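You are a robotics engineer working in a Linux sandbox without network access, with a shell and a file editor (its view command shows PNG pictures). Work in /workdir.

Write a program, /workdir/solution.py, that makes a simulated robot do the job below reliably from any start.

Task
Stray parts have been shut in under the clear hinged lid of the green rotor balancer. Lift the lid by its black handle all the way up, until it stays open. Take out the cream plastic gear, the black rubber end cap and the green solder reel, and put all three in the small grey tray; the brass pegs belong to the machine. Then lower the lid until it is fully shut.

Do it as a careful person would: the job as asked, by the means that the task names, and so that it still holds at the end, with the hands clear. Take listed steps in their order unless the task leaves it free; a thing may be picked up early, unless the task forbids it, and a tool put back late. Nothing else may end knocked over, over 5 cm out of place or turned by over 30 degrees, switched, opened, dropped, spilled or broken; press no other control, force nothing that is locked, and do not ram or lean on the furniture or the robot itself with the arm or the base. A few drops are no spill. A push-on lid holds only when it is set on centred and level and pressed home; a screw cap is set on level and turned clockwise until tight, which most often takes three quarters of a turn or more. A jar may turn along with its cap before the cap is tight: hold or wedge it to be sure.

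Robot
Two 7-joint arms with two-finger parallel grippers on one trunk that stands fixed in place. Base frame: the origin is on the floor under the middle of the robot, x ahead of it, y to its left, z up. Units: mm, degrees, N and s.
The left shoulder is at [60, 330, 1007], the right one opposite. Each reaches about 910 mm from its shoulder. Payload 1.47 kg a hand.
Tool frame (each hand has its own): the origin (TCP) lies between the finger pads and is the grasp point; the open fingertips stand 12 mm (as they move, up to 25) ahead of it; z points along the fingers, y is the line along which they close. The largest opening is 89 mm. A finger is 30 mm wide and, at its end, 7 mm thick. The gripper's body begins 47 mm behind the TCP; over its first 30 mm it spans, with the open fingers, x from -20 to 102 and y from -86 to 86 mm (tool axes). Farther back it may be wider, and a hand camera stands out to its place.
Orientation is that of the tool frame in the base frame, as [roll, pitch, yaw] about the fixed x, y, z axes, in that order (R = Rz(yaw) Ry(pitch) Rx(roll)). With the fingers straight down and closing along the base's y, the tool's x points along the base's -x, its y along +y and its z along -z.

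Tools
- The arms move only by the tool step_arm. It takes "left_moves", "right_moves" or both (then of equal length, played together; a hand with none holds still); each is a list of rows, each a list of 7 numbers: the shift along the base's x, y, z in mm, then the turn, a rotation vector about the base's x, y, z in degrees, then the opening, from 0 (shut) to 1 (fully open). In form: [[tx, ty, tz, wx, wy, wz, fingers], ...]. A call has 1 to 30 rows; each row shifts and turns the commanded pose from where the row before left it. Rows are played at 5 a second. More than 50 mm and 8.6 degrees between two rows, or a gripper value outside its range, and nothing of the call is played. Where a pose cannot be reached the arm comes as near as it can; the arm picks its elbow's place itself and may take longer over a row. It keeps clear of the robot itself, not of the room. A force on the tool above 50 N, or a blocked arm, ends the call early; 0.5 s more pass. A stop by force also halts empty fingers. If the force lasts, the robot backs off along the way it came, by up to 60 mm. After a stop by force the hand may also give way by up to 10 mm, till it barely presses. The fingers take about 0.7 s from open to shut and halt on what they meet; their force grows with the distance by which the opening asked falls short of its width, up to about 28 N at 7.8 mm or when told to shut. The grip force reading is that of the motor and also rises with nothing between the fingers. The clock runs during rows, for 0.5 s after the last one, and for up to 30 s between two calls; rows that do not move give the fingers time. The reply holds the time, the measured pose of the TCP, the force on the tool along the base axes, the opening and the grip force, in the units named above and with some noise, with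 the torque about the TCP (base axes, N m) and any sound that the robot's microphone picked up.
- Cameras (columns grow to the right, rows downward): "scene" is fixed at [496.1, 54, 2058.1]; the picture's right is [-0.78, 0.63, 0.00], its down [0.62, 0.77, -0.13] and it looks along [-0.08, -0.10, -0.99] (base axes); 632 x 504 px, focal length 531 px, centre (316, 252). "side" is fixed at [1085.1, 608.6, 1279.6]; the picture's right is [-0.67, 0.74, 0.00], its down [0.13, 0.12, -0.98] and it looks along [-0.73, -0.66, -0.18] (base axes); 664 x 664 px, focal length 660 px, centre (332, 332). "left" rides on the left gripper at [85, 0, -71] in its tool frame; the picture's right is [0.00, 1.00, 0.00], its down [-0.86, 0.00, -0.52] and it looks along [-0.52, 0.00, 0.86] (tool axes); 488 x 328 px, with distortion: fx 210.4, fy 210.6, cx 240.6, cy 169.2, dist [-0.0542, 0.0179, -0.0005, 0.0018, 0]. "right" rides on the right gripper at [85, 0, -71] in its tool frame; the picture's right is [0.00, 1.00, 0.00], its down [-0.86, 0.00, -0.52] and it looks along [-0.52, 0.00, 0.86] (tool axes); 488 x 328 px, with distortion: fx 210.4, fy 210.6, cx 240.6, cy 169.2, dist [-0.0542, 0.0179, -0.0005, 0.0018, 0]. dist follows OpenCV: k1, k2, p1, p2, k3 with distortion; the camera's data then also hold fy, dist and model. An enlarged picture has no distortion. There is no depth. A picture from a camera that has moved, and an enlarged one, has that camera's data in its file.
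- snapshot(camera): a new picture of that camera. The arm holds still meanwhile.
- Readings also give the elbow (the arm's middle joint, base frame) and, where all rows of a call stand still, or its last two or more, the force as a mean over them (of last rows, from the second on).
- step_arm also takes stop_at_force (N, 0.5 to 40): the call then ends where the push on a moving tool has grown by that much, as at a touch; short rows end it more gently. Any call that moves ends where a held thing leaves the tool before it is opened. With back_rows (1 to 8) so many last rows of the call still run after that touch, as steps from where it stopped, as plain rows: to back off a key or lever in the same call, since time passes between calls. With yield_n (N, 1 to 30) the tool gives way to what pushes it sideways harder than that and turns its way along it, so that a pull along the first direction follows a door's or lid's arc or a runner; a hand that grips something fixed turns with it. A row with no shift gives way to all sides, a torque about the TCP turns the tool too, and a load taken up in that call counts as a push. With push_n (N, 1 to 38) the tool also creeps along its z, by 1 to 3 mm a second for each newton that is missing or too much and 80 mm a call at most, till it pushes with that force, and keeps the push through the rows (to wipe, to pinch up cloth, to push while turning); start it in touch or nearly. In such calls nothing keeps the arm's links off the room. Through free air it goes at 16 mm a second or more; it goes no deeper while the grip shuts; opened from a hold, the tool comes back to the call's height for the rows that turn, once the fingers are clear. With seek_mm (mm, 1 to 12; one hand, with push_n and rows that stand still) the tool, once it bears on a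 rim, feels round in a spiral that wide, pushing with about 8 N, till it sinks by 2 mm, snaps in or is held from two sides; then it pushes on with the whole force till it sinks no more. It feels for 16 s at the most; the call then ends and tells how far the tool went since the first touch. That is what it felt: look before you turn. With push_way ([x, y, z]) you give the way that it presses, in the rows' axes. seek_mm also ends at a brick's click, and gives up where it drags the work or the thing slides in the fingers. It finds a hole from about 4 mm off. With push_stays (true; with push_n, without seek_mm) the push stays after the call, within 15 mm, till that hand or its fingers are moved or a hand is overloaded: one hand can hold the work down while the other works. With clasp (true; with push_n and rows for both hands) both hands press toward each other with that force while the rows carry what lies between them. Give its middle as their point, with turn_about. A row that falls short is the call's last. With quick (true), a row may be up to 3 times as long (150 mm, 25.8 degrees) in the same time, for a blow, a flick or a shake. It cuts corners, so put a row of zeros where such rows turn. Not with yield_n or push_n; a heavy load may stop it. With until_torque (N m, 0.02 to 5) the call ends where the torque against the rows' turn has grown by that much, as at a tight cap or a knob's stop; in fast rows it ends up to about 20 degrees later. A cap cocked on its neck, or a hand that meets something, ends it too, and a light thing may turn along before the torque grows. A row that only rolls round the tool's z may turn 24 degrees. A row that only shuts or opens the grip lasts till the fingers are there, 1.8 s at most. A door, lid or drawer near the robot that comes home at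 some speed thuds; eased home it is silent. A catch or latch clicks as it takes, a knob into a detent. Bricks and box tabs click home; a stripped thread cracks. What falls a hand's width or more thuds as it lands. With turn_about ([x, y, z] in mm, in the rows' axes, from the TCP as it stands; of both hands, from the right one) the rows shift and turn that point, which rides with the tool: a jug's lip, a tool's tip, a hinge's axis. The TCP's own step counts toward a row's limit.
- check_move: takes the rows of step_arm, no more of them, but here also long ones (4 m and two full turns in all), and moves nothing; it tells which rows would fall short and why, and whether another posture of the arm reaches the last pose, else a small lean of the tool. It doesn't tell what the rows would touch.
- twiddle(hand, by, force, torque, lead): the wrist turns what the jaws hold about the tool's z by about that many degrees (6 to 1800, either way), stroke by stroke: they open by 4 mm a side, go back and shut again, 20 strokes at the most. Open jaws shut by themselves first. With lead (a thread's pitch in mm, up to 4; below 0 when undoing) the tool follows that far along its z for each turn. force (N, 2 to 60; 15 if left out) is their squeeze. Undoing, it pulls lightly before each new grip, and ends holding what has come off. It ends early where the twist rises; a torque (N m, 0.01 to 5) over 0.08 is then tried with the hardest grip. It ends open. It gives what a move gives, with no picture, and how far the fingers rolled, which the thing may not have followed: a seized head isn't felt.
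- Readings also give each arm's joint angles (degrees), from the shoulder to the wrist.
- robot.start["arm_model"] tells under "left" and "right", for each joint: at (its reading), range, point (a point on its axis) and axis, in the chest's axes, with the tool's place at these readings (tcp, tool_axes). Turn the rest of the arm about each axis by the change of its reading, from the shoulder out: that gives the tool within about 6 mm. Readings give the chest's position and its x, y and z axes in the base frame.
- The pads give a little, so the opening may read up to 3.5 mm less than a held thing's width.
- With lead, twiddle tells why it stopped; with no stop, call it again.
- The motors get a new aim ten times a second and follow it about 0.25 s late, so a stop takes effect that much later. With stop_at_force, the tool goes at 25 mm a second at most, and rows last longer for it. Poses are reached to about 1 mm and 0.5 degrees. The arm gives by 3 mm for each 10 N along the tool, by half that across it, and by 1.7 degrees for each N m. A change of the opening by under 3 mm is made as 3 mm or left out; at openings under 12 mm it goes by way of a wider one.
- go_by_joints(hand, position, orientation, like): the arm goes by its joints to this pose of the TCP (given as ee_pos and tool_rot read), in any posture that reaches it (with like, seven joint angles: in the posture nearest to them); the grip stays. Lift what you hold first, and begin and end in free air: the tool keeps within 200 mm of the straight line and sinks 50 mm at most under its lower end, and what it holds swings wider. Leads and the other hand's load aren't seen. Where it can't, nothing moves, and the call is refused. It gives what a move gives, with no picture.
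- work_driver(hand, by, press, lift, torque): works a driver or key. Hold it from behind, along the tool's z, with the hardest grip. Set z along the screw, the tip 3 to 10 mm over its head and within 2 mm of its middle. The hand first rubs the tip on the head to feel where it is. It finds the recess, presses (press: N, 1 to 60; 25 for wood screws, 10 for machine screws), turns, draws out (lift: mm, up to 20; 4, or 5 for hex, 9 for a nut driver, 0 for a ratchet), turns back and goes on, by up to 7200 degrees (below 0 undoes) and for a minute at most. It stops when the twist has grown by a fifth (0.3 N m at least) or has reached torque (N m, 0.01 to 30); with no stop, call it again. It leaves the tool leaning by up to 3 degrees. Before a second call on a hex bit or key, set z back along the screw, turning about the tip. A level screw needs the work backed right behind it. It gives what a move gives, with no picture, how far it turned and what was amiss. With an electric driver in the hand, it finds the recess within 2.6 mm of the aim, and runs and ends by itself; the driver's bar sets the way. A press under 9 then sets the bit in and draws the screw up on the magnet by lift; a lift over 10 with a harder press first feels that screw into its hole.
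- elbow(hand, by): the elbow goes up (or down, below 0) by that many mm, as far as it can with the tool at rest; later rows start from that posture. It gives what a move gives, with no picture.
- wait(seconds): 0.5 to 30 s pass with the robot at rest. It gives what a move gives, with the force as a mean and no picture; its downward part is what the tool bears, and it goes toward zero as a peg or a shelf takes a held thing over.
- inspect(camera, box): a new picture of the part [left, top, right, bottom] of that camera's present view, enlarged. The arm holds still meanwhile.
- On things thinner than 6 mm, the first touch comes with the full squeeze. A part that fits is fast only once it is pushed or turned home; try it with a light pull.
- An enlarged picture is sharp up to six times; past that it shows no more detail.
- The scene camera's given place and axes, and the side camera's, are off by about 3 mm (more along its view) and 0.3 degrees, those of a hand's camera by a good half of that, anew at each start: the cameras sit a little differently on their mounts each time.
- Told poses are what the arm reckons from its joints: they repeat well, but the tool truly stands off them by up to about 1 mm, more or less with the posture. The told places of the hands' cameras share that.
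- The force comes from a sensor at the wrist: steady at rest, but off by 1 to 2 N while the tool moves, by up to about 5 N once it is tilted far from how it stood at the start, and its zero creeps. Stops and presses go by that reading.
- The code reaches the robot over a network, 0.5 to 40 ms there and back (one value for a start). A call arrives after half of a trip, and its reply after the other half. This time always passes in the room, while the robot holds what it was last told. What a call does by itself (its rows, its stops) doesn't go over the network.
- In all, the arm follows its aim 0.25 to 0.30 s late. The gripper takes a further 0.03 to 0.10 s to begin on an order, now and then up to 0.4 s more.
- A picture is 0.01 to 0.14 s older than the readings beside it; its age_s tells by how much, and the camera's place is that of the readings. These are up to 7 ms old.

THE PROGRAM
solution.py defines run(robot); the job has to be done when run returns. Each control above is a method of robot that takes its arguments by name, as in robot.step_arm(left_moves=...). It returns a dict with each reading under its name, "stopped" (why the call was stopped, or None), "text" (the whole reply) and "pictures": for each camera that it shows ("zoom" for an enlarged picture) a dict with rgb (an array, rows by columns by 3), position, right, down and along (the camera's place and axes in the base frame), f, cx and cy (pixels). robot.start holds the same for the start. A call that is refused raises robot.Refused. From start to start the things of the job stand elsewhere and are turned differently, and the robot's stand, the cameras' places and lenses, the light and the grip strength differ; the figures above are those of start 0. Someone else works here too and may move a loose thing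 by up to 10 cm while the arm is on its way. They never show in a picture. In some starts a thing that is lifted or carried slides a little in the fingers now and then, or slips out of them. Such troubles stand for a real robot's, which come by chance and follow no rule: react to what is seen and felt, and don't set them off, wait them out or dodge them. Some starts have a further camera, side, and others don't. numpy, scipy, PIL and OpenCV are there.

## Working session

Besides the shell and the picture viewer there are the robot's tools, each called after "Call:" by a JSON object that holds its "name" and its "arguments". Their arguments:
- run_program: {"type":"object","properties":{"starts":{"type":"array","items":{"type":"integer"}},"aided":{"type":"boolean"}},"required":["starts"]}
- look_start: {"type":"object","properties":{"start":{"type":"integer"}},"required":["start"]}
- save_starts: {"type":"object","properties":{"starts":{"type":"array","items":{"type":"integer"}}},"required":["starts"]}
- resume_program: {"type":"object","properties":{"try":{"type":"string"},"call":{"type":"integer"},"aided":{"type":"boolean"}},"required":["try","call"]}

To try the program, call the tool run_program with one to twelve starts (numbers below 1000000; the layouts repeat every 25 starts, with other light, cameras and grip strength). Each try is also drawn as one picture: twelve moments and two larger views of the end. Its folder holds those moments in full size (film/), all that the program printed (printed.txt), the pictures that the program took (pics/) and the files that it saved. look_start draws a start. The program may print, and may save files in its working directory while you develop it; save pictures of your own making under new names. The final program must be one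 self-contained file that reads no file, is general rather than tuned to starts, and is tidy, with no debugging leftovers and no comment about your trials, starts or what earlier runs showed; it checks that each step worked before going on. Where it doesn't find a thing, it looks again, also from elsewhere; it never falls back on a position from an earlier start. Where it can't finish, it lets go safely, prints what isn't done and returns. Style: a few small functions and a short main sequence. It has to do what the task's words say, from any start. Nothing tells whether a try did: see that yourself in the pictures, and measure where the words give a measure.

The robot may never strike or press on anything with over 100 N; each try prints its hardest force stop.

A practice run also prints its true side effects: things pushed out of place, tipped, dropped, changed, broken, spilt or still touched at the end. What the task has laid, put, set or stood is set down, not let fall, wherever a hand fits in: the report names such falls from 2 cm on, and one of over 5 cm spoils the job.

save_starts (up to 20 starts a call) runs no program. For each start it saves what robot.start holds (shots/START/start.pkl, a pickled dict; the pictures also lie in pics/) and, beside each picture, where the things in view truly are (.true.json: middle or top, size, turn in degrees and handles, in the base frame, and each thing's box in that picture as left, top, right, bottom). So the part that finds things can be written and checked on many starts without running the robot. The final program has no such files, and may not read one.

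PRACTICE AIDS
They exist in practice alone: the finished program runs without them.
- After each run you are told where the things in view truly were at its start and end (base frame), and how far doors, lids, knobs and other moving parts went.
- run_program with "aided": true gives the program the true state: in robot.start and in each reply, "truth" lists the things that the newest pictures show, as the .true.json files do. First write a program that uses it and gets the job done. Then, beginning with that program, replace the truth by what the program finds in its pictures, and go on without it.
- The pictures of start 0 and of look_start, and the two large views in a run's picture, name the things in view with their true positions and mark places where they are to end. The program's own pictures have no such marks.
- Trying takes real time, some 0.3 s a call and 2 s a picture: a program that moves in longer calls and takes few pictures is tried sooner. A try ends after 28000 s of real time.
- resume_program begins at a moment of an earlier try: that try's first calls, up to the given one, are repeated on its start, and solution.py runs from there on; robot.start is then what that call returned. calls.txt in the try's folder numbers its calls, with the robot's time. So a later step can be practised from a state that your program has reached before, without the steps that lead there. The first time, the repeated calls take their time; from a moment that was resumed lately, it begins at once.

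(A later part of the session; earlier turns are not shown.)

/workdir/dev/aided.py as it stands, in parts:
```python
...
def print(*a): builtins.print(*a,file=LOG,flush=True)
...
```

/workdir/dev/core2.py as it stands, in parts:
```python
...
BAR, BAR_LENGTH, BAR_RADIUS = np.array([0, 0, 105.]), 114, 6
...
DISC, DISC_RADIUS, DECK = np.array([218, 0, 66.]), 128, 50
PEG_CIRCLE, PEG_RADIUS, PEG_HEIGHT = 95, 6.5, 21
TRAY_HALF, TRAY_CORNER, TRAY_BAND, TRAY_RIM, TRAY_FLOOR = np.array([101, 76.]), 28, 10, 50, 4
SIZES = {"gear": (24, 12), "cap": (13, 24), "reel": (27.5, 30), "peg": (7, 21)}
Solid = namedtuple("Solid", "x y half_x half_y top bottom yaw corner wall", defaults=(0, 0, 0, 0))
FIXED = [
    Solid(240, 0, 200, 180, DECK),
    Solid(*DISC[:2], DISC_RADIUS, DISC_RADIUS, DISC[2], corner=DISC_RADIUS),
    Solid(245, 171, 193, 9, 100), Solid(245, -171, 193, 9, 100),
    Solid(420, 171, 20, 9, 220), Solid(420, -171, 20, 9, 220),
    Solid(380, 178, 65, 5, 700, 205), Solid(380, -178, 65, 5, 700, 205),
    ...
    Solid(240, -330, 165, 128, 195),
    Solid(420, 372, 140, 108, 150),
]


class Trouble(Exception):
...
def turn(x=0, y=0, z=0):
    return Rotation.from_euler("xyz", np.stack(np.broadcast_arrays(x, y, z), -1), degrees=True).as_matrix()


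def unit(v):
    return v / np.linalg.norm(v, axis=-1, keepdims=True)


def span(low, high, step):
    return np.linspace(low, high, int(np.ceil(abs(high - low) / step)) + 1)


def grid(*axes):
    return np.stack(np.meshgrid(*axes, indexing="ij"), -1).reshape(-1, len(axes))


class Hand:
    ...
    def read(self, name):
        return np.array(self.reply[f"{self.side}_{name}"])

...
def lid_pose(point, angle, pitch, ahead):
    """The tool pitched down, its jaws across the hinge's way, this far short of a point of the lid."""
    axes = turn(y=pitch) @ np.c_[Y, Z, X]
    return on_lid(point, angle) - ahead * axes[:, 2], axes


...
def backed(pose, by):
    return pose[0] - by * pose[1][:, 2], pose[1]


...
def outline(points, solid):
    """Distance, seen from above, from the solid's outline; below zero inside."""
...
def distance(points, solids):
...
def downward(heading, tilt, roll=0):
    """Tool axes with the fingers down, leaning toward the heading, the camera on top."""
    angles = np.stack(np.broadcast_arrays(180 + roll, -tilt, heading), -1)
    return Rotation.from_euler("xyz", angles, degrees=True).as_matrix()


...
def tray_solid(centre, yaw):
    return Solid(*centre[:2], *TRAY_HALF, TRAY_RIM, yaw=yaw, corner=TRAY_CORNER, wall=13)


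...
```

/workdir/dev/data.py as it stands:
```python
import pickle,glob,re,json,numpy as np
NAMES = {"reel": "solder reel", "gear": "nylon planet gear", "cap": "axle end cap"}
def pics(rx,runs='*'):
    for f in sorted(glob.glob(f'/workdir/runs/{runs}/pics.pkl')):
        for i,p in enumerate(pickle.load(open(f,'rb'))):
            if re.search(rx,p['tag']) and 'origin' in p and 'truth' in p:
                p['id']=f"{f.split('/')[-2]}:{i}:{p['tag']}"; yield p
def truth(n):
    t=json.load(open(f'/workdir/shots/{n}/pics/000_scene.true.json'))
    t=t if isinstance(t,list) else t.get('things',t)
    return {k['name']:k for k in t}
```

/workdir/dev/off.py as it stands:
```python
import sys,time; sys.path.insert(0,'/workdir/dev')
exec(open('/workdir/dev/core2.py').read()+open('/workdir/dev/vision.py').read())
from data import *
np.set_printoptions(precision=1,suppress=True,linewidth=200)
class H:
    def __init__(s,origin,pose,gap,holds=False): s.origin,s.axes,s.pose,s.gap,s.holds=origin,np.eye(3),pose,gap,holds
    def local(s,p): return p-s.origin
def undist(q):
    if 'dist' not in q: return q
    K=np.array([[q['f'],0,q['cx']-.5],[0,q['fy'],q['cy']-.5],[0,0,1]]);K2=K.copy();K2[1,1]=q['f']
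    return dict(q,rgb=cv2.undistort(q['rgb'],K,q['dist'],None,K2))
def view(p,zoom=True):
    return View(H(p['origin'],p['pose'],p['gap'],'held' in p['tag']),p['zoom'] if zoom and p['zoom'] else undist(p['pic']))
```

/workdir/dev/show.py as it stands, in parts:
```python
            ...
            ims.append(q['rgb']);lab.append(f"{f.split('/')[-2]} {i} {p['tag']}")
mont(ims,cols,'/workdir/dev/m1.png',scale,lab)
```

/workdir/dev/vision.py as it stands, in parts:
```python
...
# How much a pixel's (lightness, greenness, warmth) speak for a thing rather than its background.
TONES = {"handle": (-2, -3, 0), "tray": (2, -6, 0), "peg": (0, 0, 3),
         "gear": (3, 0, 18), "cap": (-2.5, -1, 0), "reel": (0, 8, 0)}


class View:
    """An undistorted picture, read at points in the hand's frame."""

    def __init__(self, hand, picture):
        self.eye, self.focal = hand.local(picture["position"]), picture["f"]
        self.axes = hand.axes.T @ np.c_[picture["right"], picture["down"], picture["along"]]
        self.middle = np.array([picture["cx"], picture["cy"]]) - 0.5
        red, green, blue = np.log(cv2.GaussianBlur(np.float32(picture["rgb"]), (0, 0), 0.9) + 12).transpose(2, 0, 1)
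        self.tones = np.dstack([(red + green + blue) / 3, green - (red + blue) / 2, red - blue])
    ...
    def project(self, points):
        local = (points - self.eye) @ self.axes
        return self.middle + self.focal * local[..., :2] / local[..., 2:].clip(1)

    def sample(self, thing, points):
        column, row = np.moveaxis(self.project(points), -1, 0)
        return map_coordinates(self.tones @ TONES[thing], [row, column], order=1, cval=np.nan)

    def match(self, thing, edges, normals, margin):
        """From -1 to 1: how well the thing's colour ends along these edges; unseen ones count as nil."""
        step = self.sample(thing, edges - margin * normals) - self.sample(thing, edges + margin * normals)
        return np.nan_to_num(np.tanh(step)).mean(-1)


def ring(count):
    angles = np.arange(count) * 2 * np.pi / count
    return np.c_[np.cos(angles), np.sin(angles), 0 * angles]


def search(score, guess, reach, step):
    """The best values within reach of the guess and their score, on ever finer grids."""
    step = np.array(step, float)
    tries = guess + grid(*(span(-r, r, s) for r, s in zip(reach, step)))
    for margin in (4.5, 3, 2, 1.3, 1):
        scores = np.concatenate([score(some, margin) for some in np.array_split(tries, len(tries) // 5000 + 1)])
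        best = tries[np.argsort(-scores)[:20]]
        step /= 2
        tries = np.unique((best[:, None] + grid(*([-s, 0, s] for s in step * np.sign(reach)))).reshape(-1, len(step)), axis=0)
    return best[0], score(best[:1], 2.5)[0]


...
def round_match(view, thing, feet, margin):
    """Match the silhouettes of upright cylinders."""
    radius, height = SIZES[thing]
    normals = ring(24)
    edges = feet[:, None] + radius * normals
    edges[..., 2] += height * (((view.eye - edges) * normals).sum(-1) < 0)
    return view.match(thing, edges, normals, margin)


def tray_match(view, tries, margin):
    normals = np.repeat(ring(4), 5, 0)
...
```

```bash
cd /workdir && python - <<'E'
s=open('/workdir/dev/vision.py').read()
s=s.replace('"handle": (-2, -3, 0)','"handle": (-2, -10, 0)')
s=s.replace('''        """From -1 to 1: how well the thing's colour ends along these edges; unseen ones count as nil."""
        step = self.sample(thing, edges - margin * normals) - self.sample(thing, edges + margin * normals)
        return np.nan_to_num(np.tanh(step)).mean(-1)
''','''        """Up to 1: how clearly and evenly the thing's colour ends at the visible ones of these edges."""
        step = self.sample(thing, edges - margin * normals) - self.sample(thing, edges + margin * normals)
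        step = np.ma.masked_invalid(np.tanh(step))
        return np.where(step.mask.mean(-1) < 0.4, (step.mean(-1) - step.std(-1) / 2).filled(-1), -1)
''')
s+='''

def resting(places, tray):
    """Points on the surfaces that are under these places."""
    heights = [TRAY_FLOOR * (outline(places, tray) < 0)] if tray else []
    heights += [solid.top * (outline(places, solid) < 0) for solid in FIXED[:2]]
    return np.c_[places, np.max(heights, 0)]


def part_match(view, name, places, tray, margin):
    feet = resting(places, tray)
    sight = feet[:, None] + unit(view.eye - feet)[:, None] * span(25, 225, 20)[:, None]
    open_to_view = (distance(sight, FIXED).min(1) > 0) & (outline(places, BENCH) < 0)
    return np.where(open_to_view, round_match(view, name, feet, margin), -1)
'''
open('/workdir/dev/vision.py','w').write(s)
s=open('/workdir/dev/core2.py').read()
s=s.replace("    Solid(420, 372, 140, 108, 150),\n]","    Solid(420, 372, 140, 108, 150),\n    Solid(178, 640, 140, 140, 50),\n]\nBENCH = Solid(160, 200, 260, 400, 0)")
open('/workdir/dev/core2.py','w').write(s)
E
cat > /tmp/a.py <<'E'
exec(open('/workdir/dev/off.py').read())
import collections
res=collections.defaultdict(list)
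for p in pics('^survey|^hover|^tray|^lost','00[89]*'):
    v=view(p);T=p['truth'];o=p['origin'];kind=p['tag'].split()[0]+(' held' if 'held' in p['tag'] else '')
    tray=tray_solid(np.array(T['parts tray']['centre'])-o,T['parts tray']['yaw'])
    mid=np.array(tray[:2]) if kind[0] in 'tl' else DISC[:2]
    if kind[0] in 'tl':
        t0=time.time();f=lambda t,m:tray_match(v,t,m)
        r,sc=search(f,np.r_[mid+[13,-22],0],[150,150,90],[8,8,6]);e=r-[*tray[:2],tray.yaw];e[2]=(e[2]+90)%180-90
        res['tray',kind].append([*e,100*sc,time.time()-t0])
    if kind=='survey':
        def f(t,m): return sum(round_match(v,'peg',DISC+np.c_[t[:,1:],0*t[:,0]]+PEG_CIRCLE*turn(z=t[:,0]+k)[:,:,0],m) for k in (0,120,240))/3
        r,sc=search(f,np.array([60,0,0.]),[60,3,3],[2,3,3]);res['peg',kind].append([*r,100*sc])
    for n in NAMES:
        c=np.array(T[NAMES[n]]['centre'])-o
        f=lambda t,m:part_match(v,n,t,tray,m)
        t0=time.time();r,sc=search(f,mid,[250,250],[5,5]);dt=time.time()-t0
        g=lambda t,m: np.where(np.linalg.norm(t-c[:2],axis=1)>SIZES[n][0]*1.5,f(t,m),-1)
        r2,s2=search(g,mid,[250,250],[5,5])
        there=f(c[None,:2],2.5)[0]>-1 and c[2]<100
        if there: res[n,kind].append([*(r-c[:2]),100*sc,dt])
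        res[n+' false',kind].append([*r2,100*s2])
        if there and (np.linalg.norm(r-c[:2])>5 or sc<.45): print('BAD',p['id'],n,c,r,round(sc,2))
        if s2>.4: print('FALSE',p['id'],n,c,r2,round(s2,2))
for k,v in sorted(res.items()):
    v=np.array(v);print(k,len(v),'min',v.min(0),'med',np.median(v,0),'max',v.max(0))
E
python /tmp/a.py
```

```text
FALSE 008_start8:5:survey gear [200.  89.  72.] [258.6 -10. ] 0.5
FALSE 008_start8:10:survey gear [200.  89.  72.] [286.8  45.3] 0.45
FALSE 008_start8:15:survey gear [ 91. 345.  10.] [287.4  42.2] 0.44
FALSE 008_start8:18:lost gear [ 91. 345.  10.] [-18.2 388. ] 0.58
BAD 008_start8:18:lost cap [229. -69.  79.] [-62.  354.2] 0.47
FALSE 008_start8:18:lost cap [229. -69.  79.] [-62.  354.2] 0.47
FALSE 008_start8:24:survey gear [ 91. 345.  10.] [282.1  44.1] 0.48
BAD 009_start0:4:survey cap [272. -78.  78.] [272.7 -78.1] 0.44
FALSE 009_start0:9:survey gear [234.  18.  72.] [285.2  46.6] 0.42
FALSE 009_start0:12:tray held gear gear [117. 269. 167.] [163.4 370.1] 0.53
FALSE 009_start0:13:tray gear [214. 292.  12.] [164.6 370.7] 0.42
FALSE 009_start0:14:survey gear [214. 292.  12.] [281.4  45. ] 0.49
BAD 009_start0:14:survey cap [272. -78.  78.] [272.7 -77.8] 0.44
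FALSE 009_start0:17:tray held cap gear [214. 292.  12.] [163.4 370.4] 0.5
FALSE 009_start0:18:tray gear [214. 292.  12.] [164.6 370.7] 0.48
FALSE 009_start0:19:survey gear [214. 292.  12.] [278.9  45.3] 0.42
FALSE 009_start0:19:survey cap [191. 331.  17.] [247.7 254.4] 0.44
FALSE 009_start1:5:survey gear [121.  15.  72.] [285.2  44.1] 0.43
FALSE 009_start1:7:hover reel cap [182. -67.  78.] [280.8 -50.3] 0.44
FALSE 009_start1:9:tray cap [182. -67.  78.] [112.1 336.4] 0.4
BAD 009_start1:10:survey gear [121.  15.  72.] [287.4  43.8] 0.4
BAD 009_start1:18:tray held cap gear [220. 302.  11.] [220.5 304.2] 0.41
FALSE 009_start1:20:survey gear [220. 303.  11.] [280.8  45.6] 0.41
FALSE 009_start12:5:survey gear [199.  57.  72.] [305.5 -36.2] 0.62
BAD 009_start12:5:survey cap [267.  38.  78.] [269.2  38.1] 0.44
FALSE 009_start12:8:tray held reel cap [267.  38.  78.] [-90.  378.5] 0.4
FALSE 009_start12:13:tray held gear gear [-37. 316. 168.] [ 48.4 395.4] 0.43
FALSE 009_start12:13:tray held gear cap [267.  38.  78.] [-61.2 478.8] 0.41
BAD 009_start12:15:survey cap [267.  38.  78.] [268.9  39.1] 0.41
FALSE 009_start12:19:survey gear [-43. 409.  10.] [290.8  44.4] 0.41
FALSE 009_start12:21:hover cap cap [182.  85.  78.] [156.8  58.4] 0.42
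FALSE 009_start12:22:tray held cap cap [-37. 316. 172.] [-61.6 478.8] 0.42
FALSE 009_start12:24:survey gear [-43. 409.  10.] [281.8  45.3] 0.5
BAD 009_start5:5:survey reel [261.  44.  81.] [257.7  39.7] 0.99
BAD 009_start5:5:survey cap [223. -38.  78.] [214.2 -40.6] 0.49
BAD 009_start5:8:lost reel [199.  63.  81.] [199.6  57.9] 1.0
BAD 009_start5:9:survey cap [223. -38.  78.] [214.9 -40.6] 0.52
BAD 009_start5:11:hover reel cap [223. -38.  78.] [223.6 -38.8] -1.0
BAD 009_start5:14:survey cap [223. -38.  78.] [214.2 -40.3] 0.51
FALSE 009_start5:17:tray held gear gear [ 29. 235. 169.] [ 32.1 294.8] 0.42
BAD 009_start5:19:survey cap [223. -38.  78.] [214.2 -40.3] 0.49
FALSE 009_start6:5:survey gear [133.   9.  72.] [281.4  42.2] 0.47
FALSE 009_start6:15:survey gear [ 21. 446.  10.] [285.5  45. ] 0.4
('cap', 'hover') 13 min [  -0.9   -2.9 -100.     0.1] med [ 0.9  0.2 99.4  0.1] max [  3.5   3.1 100.    0.1]
('cap', 'lost') 1 min [-291.   423.2   47.1    0.1] med [-291.   423.2   47.1    0.1] max [-291.   423.2   47.1    0.1]
('cap', 'survey') 24 min [-8.8 -2.6 40.6  0.1] med [-3.5  0.1 49.1  0.1] max [ 4.1  2.6 62.7  0.1]
('cap', 'tray') 7 min [-2.4 -4.5 79.6  0.1] med [-1.4 -1.2 96.4  0.1] max [ 0.7  0.5 99.4  0.1]
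('cap false', 'hover') 24 min [  85.2 -138.4 -100. ] med [218.2 -21.9  25. ] max [295.5 169.4  43.6]
('cap false', 'lost') 3 min [-62.  354.2  25.2] med [-58.4 355.1  33.1] max [  2.8 477.2  47.1]
('cap false', 'survey') 31 min [  75.8 -172.2 -100. ] med [ 84.2 172.2  26.7] max [416.1 254.4  43.6]
('cap false', 'tray') 21 min [-65.3 335.5  27.1] med [ -2.2 421.4  31.1] max [129.9 507.   40.4]
('cap false', 'tray held') 21 min [-90.  336.4  27.7] med [ -1.  419.4  31.4] max [156.8 507.   41.7]
('gear', 'hover') 8 min [-3.6 -3.2 68.1  0.1] med [-0.1  0.8 81.9  0.1] max [ 2.1  2.  97.1  0.1]
('gear', 'lost') 2 min [-1.7  2.6 54.8  0.1] med [-1.2  3.  73.1  0.1] max [-0.8  3.3 91.3  0.1]
('gear', 'survey') 15 min [-3.6 -3.8 39.9  0.1] med [ 1.7 -0.2 85.8  0.1] max [166.4  28.8  97.    0.1]
('gear', 'tray') 14 min [-2.4 -4.1 72.6  0.1] med [ 1.1 -0.1 99.   0.1] max [ 2.4  3.6 99.8  0.1]
('gear', 'tray held') 7 min [-1.8 -4.1 41.2  0.1] med [ 0.9 -0.4 97.5  0.1] max [ 2.7  3.2 98.9  0.1]
('gear false', 'hover') 24 min [ 132.1 -140.3    0.6] med [204.7 -30.5  16.9] max [310.8 138.4  37.8]
('gear false', 'lost') 3 min [-47.5 123.6  27.4] med [-18.2 388.   30.5] max [ 60.2 446.3  57.6]
('gear false', 'survey') 31 min [ 137.4 -100.6   19.6] med [280.8  44.1  39.7] max [305.5  66.9  62.4]
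('gear false', 'tray') 21 min [-72.2 297.3  17.8] med [ 37.4 370.7  31.2] max [249.6 470.4  47.9]
('gear false', 'tray held') 21 min [-71.9  51.4  19. ] med [ 32.1 368.3  29.5] max [318.6 470.4  53.1]
('peg', 'survey') 31 min [29.9 -3.9 -4.5 46.2] med [30.1 -0.4 -0.2 80.9] max [30.5  1.5  1.3 92.4]
('reel', 'hover') 8 min [-2.4 -3.6 93.9  0.1] med [ 0.4 -0.1 98.1  0.1] max [ 1.6  1.9 99.7  0.1]
('reel', 'lost') 3 min [-3.8 -5.1 90.8  0.1] med [-0.8  1.8 97.9  0.1] max [ 0.6  2.5 99.7  0.1]
('reel', 'survey') 8 min [-3.7 -4.3 99.3  0.1] med [ 0.2 -0.6 99.6  0.1] max [ 2.6  0.7 99.8  0.1]
('reel', 'tray') 21 min [-1.9 -4.1 89.3  0.1] med [-0.1  0.8 98.1  0.1] max [ 2.5  2.1 99.5  0.1]
('reel', 'tray held') 14 min [-1.6 -4.8 80.3  0.1] med [-0.3  0.4 94.7  0.1] max [ 2.2  2.1 98.7  0.1]
('reel false', 'hover') 24 min [  -1.7 -158.4 -100. ] med [223.8 -12.7   2.4] max [362.7 160.   13.8]
('reel false', 'lost') 3 min [129.6 290.1  14. ] med [155.6 469.8  17.8] max [234.3 485.8  18.4]
('reel false', 'survey') 31 min [  85.8 -162.2    2.8] med [343.3 240.6   8.5] max [399.9 246.9  19. ]
('reel false', 'tray') 21 min [ -85.3  182.7 -100. ] med [ 99.9 452.6  11.1] max [236.4 528.5  21.1]
('reel false', 'tray held') 21 min [ 15.  199.2  10.8] med [161.6 467.4  16.9] max [266.4 496.8  24.6]
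('tray', 'lost') 3 min [-1.8 -4.2 -0.6 63.6  0.4] med [-0.9  1.2 -0.6 63.8  0.4] max [ 0.6  1.2 -0.5 72.   0.4]
('tray', 'tray') 21 min [-1.8 -3.7 -0.6 55.1  0.3] med [ 0.2  0.2 -0.1 65.9  0.4] max [ 2.6  2.2  0.5 76.3  0.4]
('tray', 'tray held') 21 min [-2.3 -5.2 -0.6 50.5  0.3] med [ 0.2 -0.3 -0.1 64.4  0.4] max [ 2.1  1.7  0.8 75.   0.4]
```

```bash
cd /workdir && cat > /tmp/a.py <<'E'
exec(open('/workdir/dev/off.py').read())
ims=[]
for p in pics('^survey|^hover cap','00[89]*'):
    if not re.search('start(5:5|5:21|0:4|12:19|1:5|8:\d+):',p['id']): continue
    v=view(p);T=p['truth'];c=np.array(T[NAMES['cap']]['centre'])-p['origin']
    if c[2]<60: continue
    u=v.project(c);im=p['zoom']['rgb'];k=8
    M=np.array([[k,0,150-k*u[0]],[0,k,150-k*u[1]]]) if 'survey' in p['tag'] else np.array([[4,0,150-4*u[0]],[0,4,150-4*u[1]]])
    M[:,:2]*=.75;M[:,2]=150-M[:,:2]@u
    w=cv2.warpAffine(im,M,(300,300),flags=cv2.INTER_CUBIC);w=(255*(w/255.)**.6).astype('u1')
    for z in(-12,12):
        for q in v.project(c+13*ring(24)+z*Z): cv2.circle(w,tuple(np.int32(M@[*q,1])),1,(255,0,0))
    cv2.putText(w,p['id'][4:],(2,12),0,.45,(255,255,0));ims.append(w)
ims=(ims+[0*ims[0]]*10)[:10]
cv2.imwrite('dev/m1.png',np.vstack([np.hstack(ims[:5]),np.hstack(ims[5:])])[:,:,::-1])
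E
python /tmp/a.py 2>/dev/null
```

```text
(no output)
```

View /workdir/dev/m1.png

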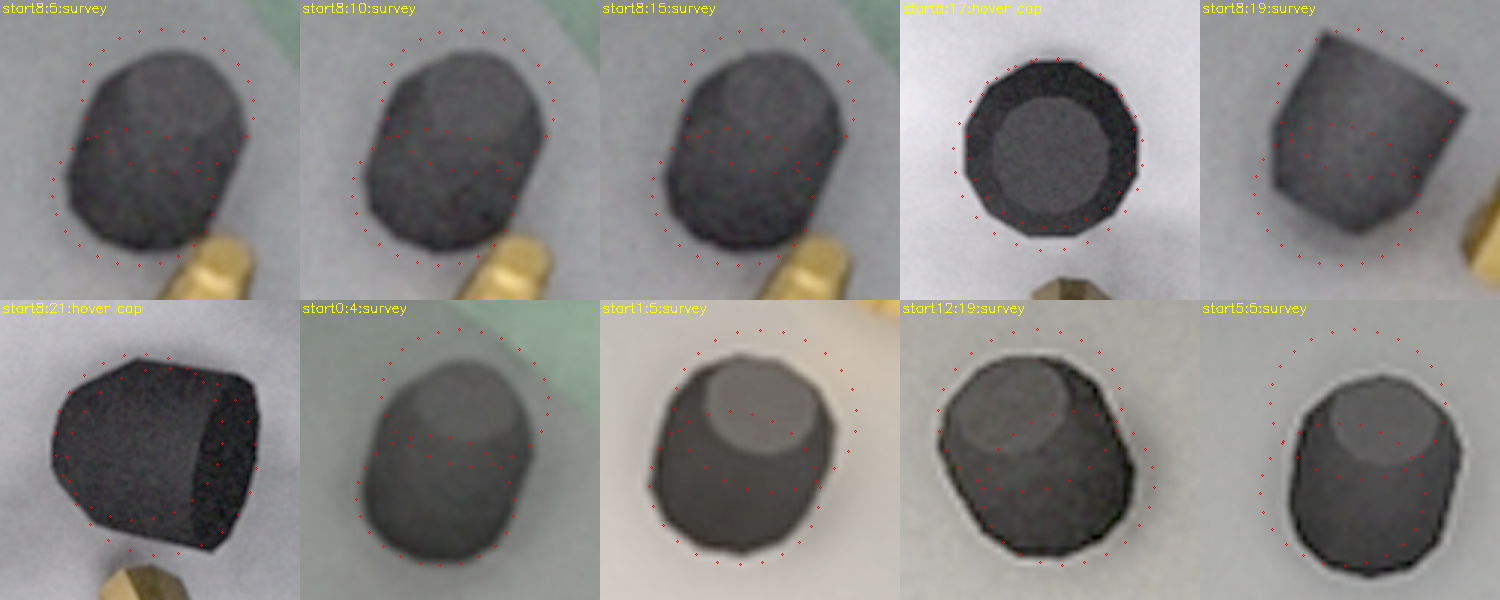

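```bash
cd /workdir && python - <<'E'
s=open('/workdir/dev/vision.py').read()
s=s.replace('''    edges[..., 2] += height * (((view.eye - edges) * normals).sum(-1) < 0)
''','''    edges[..., 2] += height * (((view.eye - edges) * normals).sum(-1) < 0)
    if thing == "gear":
        edges = np.concatenate([edges, feet[:, None] + HUB_RADIUS * ring(12) + height * Z], 1)
        normals = np.r_[normals, -ring(12)]
''').replace("score(best[:1], 2.5)","score(best[:1], 3)").replace("class View:","HUB_RADIUS=10\nclass View:")
open('/workdir/dev/vision.py','w').write(s)
E
cat > /tmp/a.py <<'E'
exec(open('/workdir/dev/off.py').read())
from scipy.optimize import minimize
PS=[(p,view(p)) for p in pics('^survey|^hover|^tray$','00[89]*')]
def fit(f,x0,st):
    st=np.array(st,float);x=np.array(x0,float)
    for _ in range(4):
        t=x+grid(*[[-2*s,-s,0,s,2*s] for s in st]);sc=f(t,1.2);x=t[sc.argmax()];st/=2
    return sc.max()
def part(n):
    out=[]
    for p,v in PS:
        c=np.array(p['truth'][NAMES[n]]['centre'])-p['origin'];z=66 if c[2]>60 else 4
        if round_match(v,n,np.array([[*c[:2],z]]),2)[0]>-1: out.append(fit(lambda t,m:round_match(v,n,np.c_[t,0*t[:,0]+z],m),c[:2],[2,2]))
    return np.median(out)
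for r in (11.8,12.3,12.8):
    print('cap',r,[(h,round(SIZES.update(cap=(r,h)) or part('cap'),2)) for h in (16,18,20,22)])
for r in (22,23,24,25):
    o=[]
    for HUB_RADIUS in (9,10,11,12): o.append(round(SIZES.update(gear=(r,12)) or part('gear'),2))
    print('gear',r,o)
print('reel',[(r,round(SIZES.update(reel=(r,30)) or part('reel'),2)) for r in (26,26.5,27,27.5,28)])
def pegs():
    return np.median([fit(lambda t,m:round_match(v,'peg',np.c_[t,0*t[:,0]+66],m),(DISC+95*turn(z=150)[:,0])[:2],[2,2]) for p,v in PS if p['tag']=='survey'])
for r in (5,6,7): print('peg',r,[(h,round(SIZES.update(peg=(r,h)) or pegs(),2)) for h in (14,17,20,23)])
def tr(x):
    global TRAY_HALF,TRAY_CORNER,TRAY_BAND
    TRAY_HALF,TRAY_CORNER,TRAY_BAND=x[:2],x[2],x[3]
    return -np.mean([fit(lambda t,m:tray_match(v,t,m),[*(np.array(p['truth']['parts tray']['centre'])-p['origin'])[:2],p['truth']['parts tray']['yaw']],[2,2,.5]) for p,v in [q for q in PS if q[0]['tag']=='tray'][::3]])
x0=np.array([101,76,28,10.]);r=minimize(tr,x0,method='Nelder-Mead',options=dict(initial_simplex=np.r_[[x0],x0-2*np.eye(4)],maxfev=70));print(r.x,r.fun,tr(x0))
E
python /tmp/a.py 2>&1 | sed 's/np.float64//g'
```

```text
cap 11.8 [(16, (0.94)), (18, (0.95)), (20, (0.94)), (22, (0.85))]
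cap 12.3 [(16, (0.95)), (18, (0.94)), (20, (0.87)), (22, (0.69))]
cap 12.8 [(16, (0.95)), (18, (0.89)), (20, (0.72)), (22, (0.49))]
gear 22 [(0.62), (0.68), (0.72), (0.62)]
gear 23 [(0.66), (0.7), (0.81), (0.73)]
gear 24 [(0.61), (0.69), (0.77), (0.69)]
gear 25 [(0.49), (0.54), (0.58), (0.55)]
reel [(26, (0.57)), (26.5, (0.84)), (27, (0.94)), (27.5, (0.95)), (28, (0.93))]
peg 5 [(14, (0.7)), (17, (0.82)), (20, (0.87)), (23, (0.89))]
peg 6 [(14, (0.86)), (17, (0.89)), (20, (0.87)), (23, (0.81))]
peg 7 [(14, (0.79)), (17, (0.72)), (20, (0.63)), (23, (0.49))]
[100.8  75.9  30.7  10.5] -0.564074418917013 -0.49949872237544085
```

```bash
cd /workdir && sed -i 's/HUB_RADIUS=10/HUB_RADIUS=11/' dev/vision.py && sed -i 's/^SIZES = .*/SIZES = {"gear": (23.5, 12), "cap": (12.5, 18), "reel": (27.5, 30), "peg": (6, 20)}/; s/np.array(\[101, 76.\]), 28, 10, 50, 4/np.array([101, 76.]), 30, 10.5, 50, 4/' dev/core2.py && cp /tmp/a.py /tmp/b.py && cat > dev/test_parts.py <<'E'
exec(open('/workdir/dev/off.py').read())
import collections
exec(sys.argv[2] if len(sys.argv)>2 else '')
res=collections.defaultdict(list)
for p in pics('^survey|^hover|^tray|^lost',sys.argv[1]):
    v=view(p);T=p['truth'];o=p['origin'];kind=p['tag'].split()[0]+(' held' if 'held' in p['tag'] else '')
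    tray=tray_solid(np.array(T['parts tray']['centre'])-o,T['parts tray']['yaw'])
    mid=np.array(tray[:2]) if kind[0] in 'tl' else DISC[:2]
    if kind[0] in 'tl':
        f=lambda t,m:tray_match(v,t,m)
        r,sc=search(f,np.r_[mid+[13,-22],0],[150,150,90],[8,8,6]);e=r-[*tray[:2],tray.yaw];e[2]=(e[2]+90)%180-90
        g=lambda t,m: np.where(np.linalg.norm(t[:,:2]-mid,axis=1)>20,f(t,m),-1)
        r2,s2=search(g,np.r_[mid+[13,-22],0],[150,150,90],[8,8,6])
        res['tray',kind].append([np.hypot(*e[:2]),100*sc,100*s2])
    for n in NAMES:
        c=np.array(T[NAMES[n]]['centre'])-o
        f=lambda t,m:part_match(v,n,t,tray,m)
        r,sc=search(f,mid,[250,250],[5,5])
        g=lambda t,m: np.where(np.linalg.norm(t-c[:2],axis=1)>SIZES[n][0]*1.5,f(t,m),-1)
        r2,s2=search(g,mid,[250,250],[5,5])
        there=f(c[None,:2],2.5)[0]>-1 and c[2]<100
        res[n,kind].append([np.hypot(*(r-c[:2])) if there else np.nan,100*sc if there else np.nan,100*s2])
        if there and (np.linalg.norm(r-c[:2])>6 or sc<.6): print('BAD',p['id'],n,c,r,round(sc,2))
        if s2>.45: print('FALSE',p['id'],n,c,r2,round(s2,2))
for k,v in sorted(res.items()):
    v=np.array(v);print(k,len(v),'err max',np.nanmax(v[:,0]).round(1),'score min/med',np.nanmin(v[:,1]).round(),np.nanmedian(v[:,1]).round(),'false max',v[:,2].max().round())
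E
python dev/test_parts.py '00[89]*' 'TONES["tray"]=(4,-10,0)' 2>&1 | grep -v Warn
```

```text
  v=np.array(v);print(k,len(v),'err max',np.nanmax(v[:,0]).round(1),'score min/med',np.nanmin(v[:,1]).round(),np.nanmedian(v[:,1]).round(),'false max',v[:,2].max().round())
BAD 008_start8:18:lost gear [ 91. 345.  10.] [ 89.9 349.6] 0.6
BAD 008_start8:18:lost cap [229. -69.  79.] [-67.  355.8] 0.35
BAD 009_start1:5:survey gear [121.  15.  72.] [121.8  15.9] 0.53
FALSE 009_start1:8:tray held reel cap [182. -67.  78.] [108.6 336.1] 0.46
FALSE 009_start1:9:tray cap [182. -67.  78.] [110.5 338.9] 0.5
BAD 009_start1:10:survey gear [121.  15.  72.] [122.1  15.6] 0.48
FALSE 009_start1:14:tray cap [182. -67.  78.] [108.6 335.2] 0.49
BAD 009_start1:18:tray held cap gear [220. 302.  11.] [220.2 303.6] 0.34
FALSE 009_start1:19:tray cap [209. 265.  17.] [108.6 335.2] 0.51
FALSE 009_start12:8:tray held reel cap [267.  38.  78.] [-64.7 479.4] 0.45
FALSE 009_start12:13:tray held gear cap [267.  38.  78.] [-65.  479.8] 0.45
BAD 009_start12:18:lost gear [-43. 409.  10.] [-45. 411.] 0.47
FALSE 009_start12:18:lost cap [182.  85.  78.] [-62.2 480.4] 0.47
FALSE 009_start12:22:tray held cap cap [-37. 316. 172.] [-63.8 480.7] 0.46
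BAD 009_start5:16:hover gear cap [223. -38.  78.] [221.4 -40.9] -1.0
('cap', 'hover') 24 err max 3.6 score min/med -100.0 100.0 false max 43.0
('cap', 'lost') 3 err max 517.8 score min/med 35.0 35.0 false max 47.0
('cap', 'survey') 31 err max 5.8 score min/med 65.0 92.0 false max 42.0
('cap', 'tray') 21 err max 4.2 score min/med 86.0 98.0 false max 51.0
('cap', 'tray held') 21 err max nan score min/med nan nan false max 46.0
('gear', 'hover') 24 err max 3.3 score min/med 81.0 94.0 false max 22.0
('gear', 'lost') 3 err max 4.7 score min/med 47.0 53.0 false max 18.0
('gear', 'survey') 31 err max 4.1 score min/med 48.0 92.0 false max 30.0
('gear', 'tray') 21 err max 4.4 score min/med 68.0 93.0 false max 24.0
('gear', 'tray held') 21 err max 5.0 score min/med 34.0 77.0 false max 31.0
('reel', 'hover') 24 err max 3.9 score min/med 94.0 98.0 false max 15.0
('reel', 'lost') 3 err max 5.1 score min/med 93.0 99.0 false max 20.0
('reel', 'survey') 31 err max 5.4 score min/med 100.0 100.0 false max 20.0
('reel', 'tray') 21 err max 4.1 score min/med 90.0 98.0 false max 23.0
('reel', 'tray held') 21 err max 4.8 score min/med 84.0 96.0 false max 27.0
('tray', 'lost') 3 err max 4.2 score min/med 84.0 92.0 false max 29.0
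('tray', 'tray') 21 err max 3.8 score min/med 76.0 92.0 false max 23.0
('tray', 'tray held') 21 err max 5.2 score min/med 69.0 91.0 false max 38.0
```

```bash
cd /workdir && python - <<'E'
s=open('/workdir/dev/vision.py').read()
s=s.replace('"tray": (2, -6, 0)','"tray": (4, -10, 0)')
s=s.replace('''    sight = feet[:, None] + unit(view.eye - feet)[:, None] * span(25, 225, 20)[:, None]
    open_to_view = (distance(sight, FIXED).min(1) > 0) & (outline(places, BENCH) < 0)
''','''    sight = feet[:, None] + SIZES[name][1] * Z + unit(view.eye - feet)[:, None] * span(0, 200, 20)[:, None]
    open_to_view = (distance(sight, [*FIXED, tray]).min(1) > 2) & (outline(places, BENCH) < 0)
''')
open('/workdir/dev/vision.py','w').write(s)
E
for t in "3,0,18" "6,0,18" "6,0,30" "9,0,30" "5,0,40" "12,0,50"; do (python dev/test_parts.py '00[89]*' "TONES['gear']=($t);del NAMES['reel'],NAMES['cap']" 2>&1 | grep "^('gear" | sed 's/err max.*med//; s/false max//' | tr '\n' ' '; echo $t) > /tmp/o_$t & done; python dev/test_parts.py '00[89]*' "del NAMES['reel'],NAMES['gear']" 2>&1 | grep -E "^(\('cap|BAD|FALSE)"; wait; cat /tmp/o_*; nproc
```

```text
BAD 008_start8:18:lost cap [229. -69.  79.] [ 95.5 309.6] 0.31
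BAD 009_start5:16:hover gear cap [223. -38.  78.] [221.4 -40.9] -1.0
('cap', 'hover') 24 err max 3.6 score min/med -100.0 100.0 false max 43.0
('cap', 'lost') 3 err max 401.4 score min/med 31.0 31.0 false max 35.0
('cap', 'survey') 31 err max 5.8 score min/med 65.0 92.0 false max 36.0
('cap', 'tray') 21 err max 4.2 score min/med 86.0 98.0 false max 38.0
('cap', 'tray held') 21 err max nan score min/med nan nan false max 40.0
('gear', 'hover') 24  61.0 99.0  33.0 ('gear', 'lost') 3  77.0 84.0  30.0 ('gear', 'survey') 31  75.0 100.0  40.0 ('gear', 'tray') 21  94.0 100.0  47.0 ('gear', 'tray held') 21  76.0 97.0  42.0 12,0,50
('gear', 'hover') 24  81.0 94.0  22.0 ('gear', 'lost') 3  47.0 53.0  19.0 ('gear', 'survey') 31  48.0 92.0  30.0 ('gear', 'tray') 21  68.0 93.0  24.0 ('gear', 'tray held') 21  34.0 77.0  26.0 3,0,18
('gear', 'hover') 24  99.0 100.0  29.0 ('gear', 'lost') 3  65.0 72.0  28.0 ('gear', 'survey') 31  61.0 100.0  27.0 ('gear', 'tray') 21  75.0 100.0  32.0 ('gear', 'tray held') 21  43.0 93.0  41.0 5,0,40
('gear', 'hover') 24  23.0 70.0  35.0 ('gear', 'lost') 3  68.0 68.0  20.0 ('gear', 'survey') 31  49.0 91.0  27.0 ('gear', 'tray') 21  61.0 97.0  33.0 ('gear', 'tray held') 21  56.0 81.0  25.0 6,0,18
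('gear', 'hover') 24  77.0 98.0  32.0 ('gear', 'lost') 3  68.0 70.0  25.0 ('gear', 'survey') 31  65.0 98.0  29.0 ('gear', 'tray') 21  86.0 99.0  36.0 ('gear', 'tray held') 21  57.0 89.0  32.0 6,0,30
('gear', 'hover') 24  44.0 87.0  40.0 ('gear', 'lost') 3  75.0 78.0  24.0 ('gear', 'survey') 31  63.0 97.0  33.0 ('gear', 'tray') 21  77.0 100.0  43.0 ('gear', 'tray held') 21  70.0 90.0  34.0 9,0,30
2
```

```bash
cd /workdir && sed -i 's/"gear": (3, 0, 18)/"gear": (8, 0, 42)/' dev/vision.py && cat > /tmp/a.py <<'E'
exec(open('/workdir/dev/off.py').read())
np.set_printoptions(precision=2)
L=np.array([85,0,-71.])
def cov(poses):
    A=[]
    for p,a in poses:
        r=unit(BAR-p-a@L);P=np.eye(3)-np.outer(r,r);A.append(P@np.c_[np.eye(3),-a]/.6)
    A.append(np.c_[np.zeros((3,3)),np.eye(3)]/2.5);A=np.vstack(A);C=np.linalg.inv(A.T@A)
    d=unit(np.array([-85,0,260.]));m=np.cross(Y,d)
    return np.sqrt(np.diag(C))[:3],np.sqrt([m@C[3:,3:]@m,C[4,4],d@C[3:,3:]@d])
D=lambda h,t,r=0,d=170:backed((BAR,downward(h,t,r)),d)
G=lambda p,d=150:lid_pose(BAR,0,p,d)
for name,ps in dict(a=[D(180,0),D(90,0),D(0,35)],b=[D(180,0),G(50),D(0,35)],c=[D(180,0),G(50),D(0,0)],d=[D(180,0),D(0,0),G(45)],e=[D(180,0),D(90,0),D(0,0),G(45)],f=[D(180,0),D(90,0),D(0,45),G(45)],g=[D(180,0),D(90,0),G(45)],h=[D(180,0),D(90,0),D(0,10),D(0,50)]).items(): print(name,*cov(ps))
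print(G(90)[1],downward(90,0),downward(90,0,45),G(45)[1])
E
python /tmp/a.py
```

```text
a [0.59 0.4  1.94] [0.42 0.39 2.5 ]
b [0.73 0.39 1.57] [0.41 0.4  2.49]
c [0.45 0.37 1.24] [0.54 0.42 2.49]
d [0.45 0.37 1.11] [0.51 0.42 2.49]
e [0.38 0.35 0.99] [0.47 0.36 2.49]
f [0.49 0.37 0.9 ] [0.35 0.34 2.49]
g [0.54 0.57 1.12] [0.53 0.53 2.49]
h [0.4  0.33 1.05] [0.34 0.33 2.5 ]
[[ 0.  1.  0.]
 [ 1.  0.  0.]
 [ 0.  0. -1.]] [[ 0.  1.  0.]
 [ 1. -0. -0.]
 [ 0.  0. -1.]] [[ 0.    0.71 -0.71]
 [ 1.   -0.    0.  ]
 [ 0.   -0.71 -0.71]] [[ 0.    0.71  0.71]
 [ 1.    0.    0.  ]
 [ 0.    0.71 -0.71]]
```

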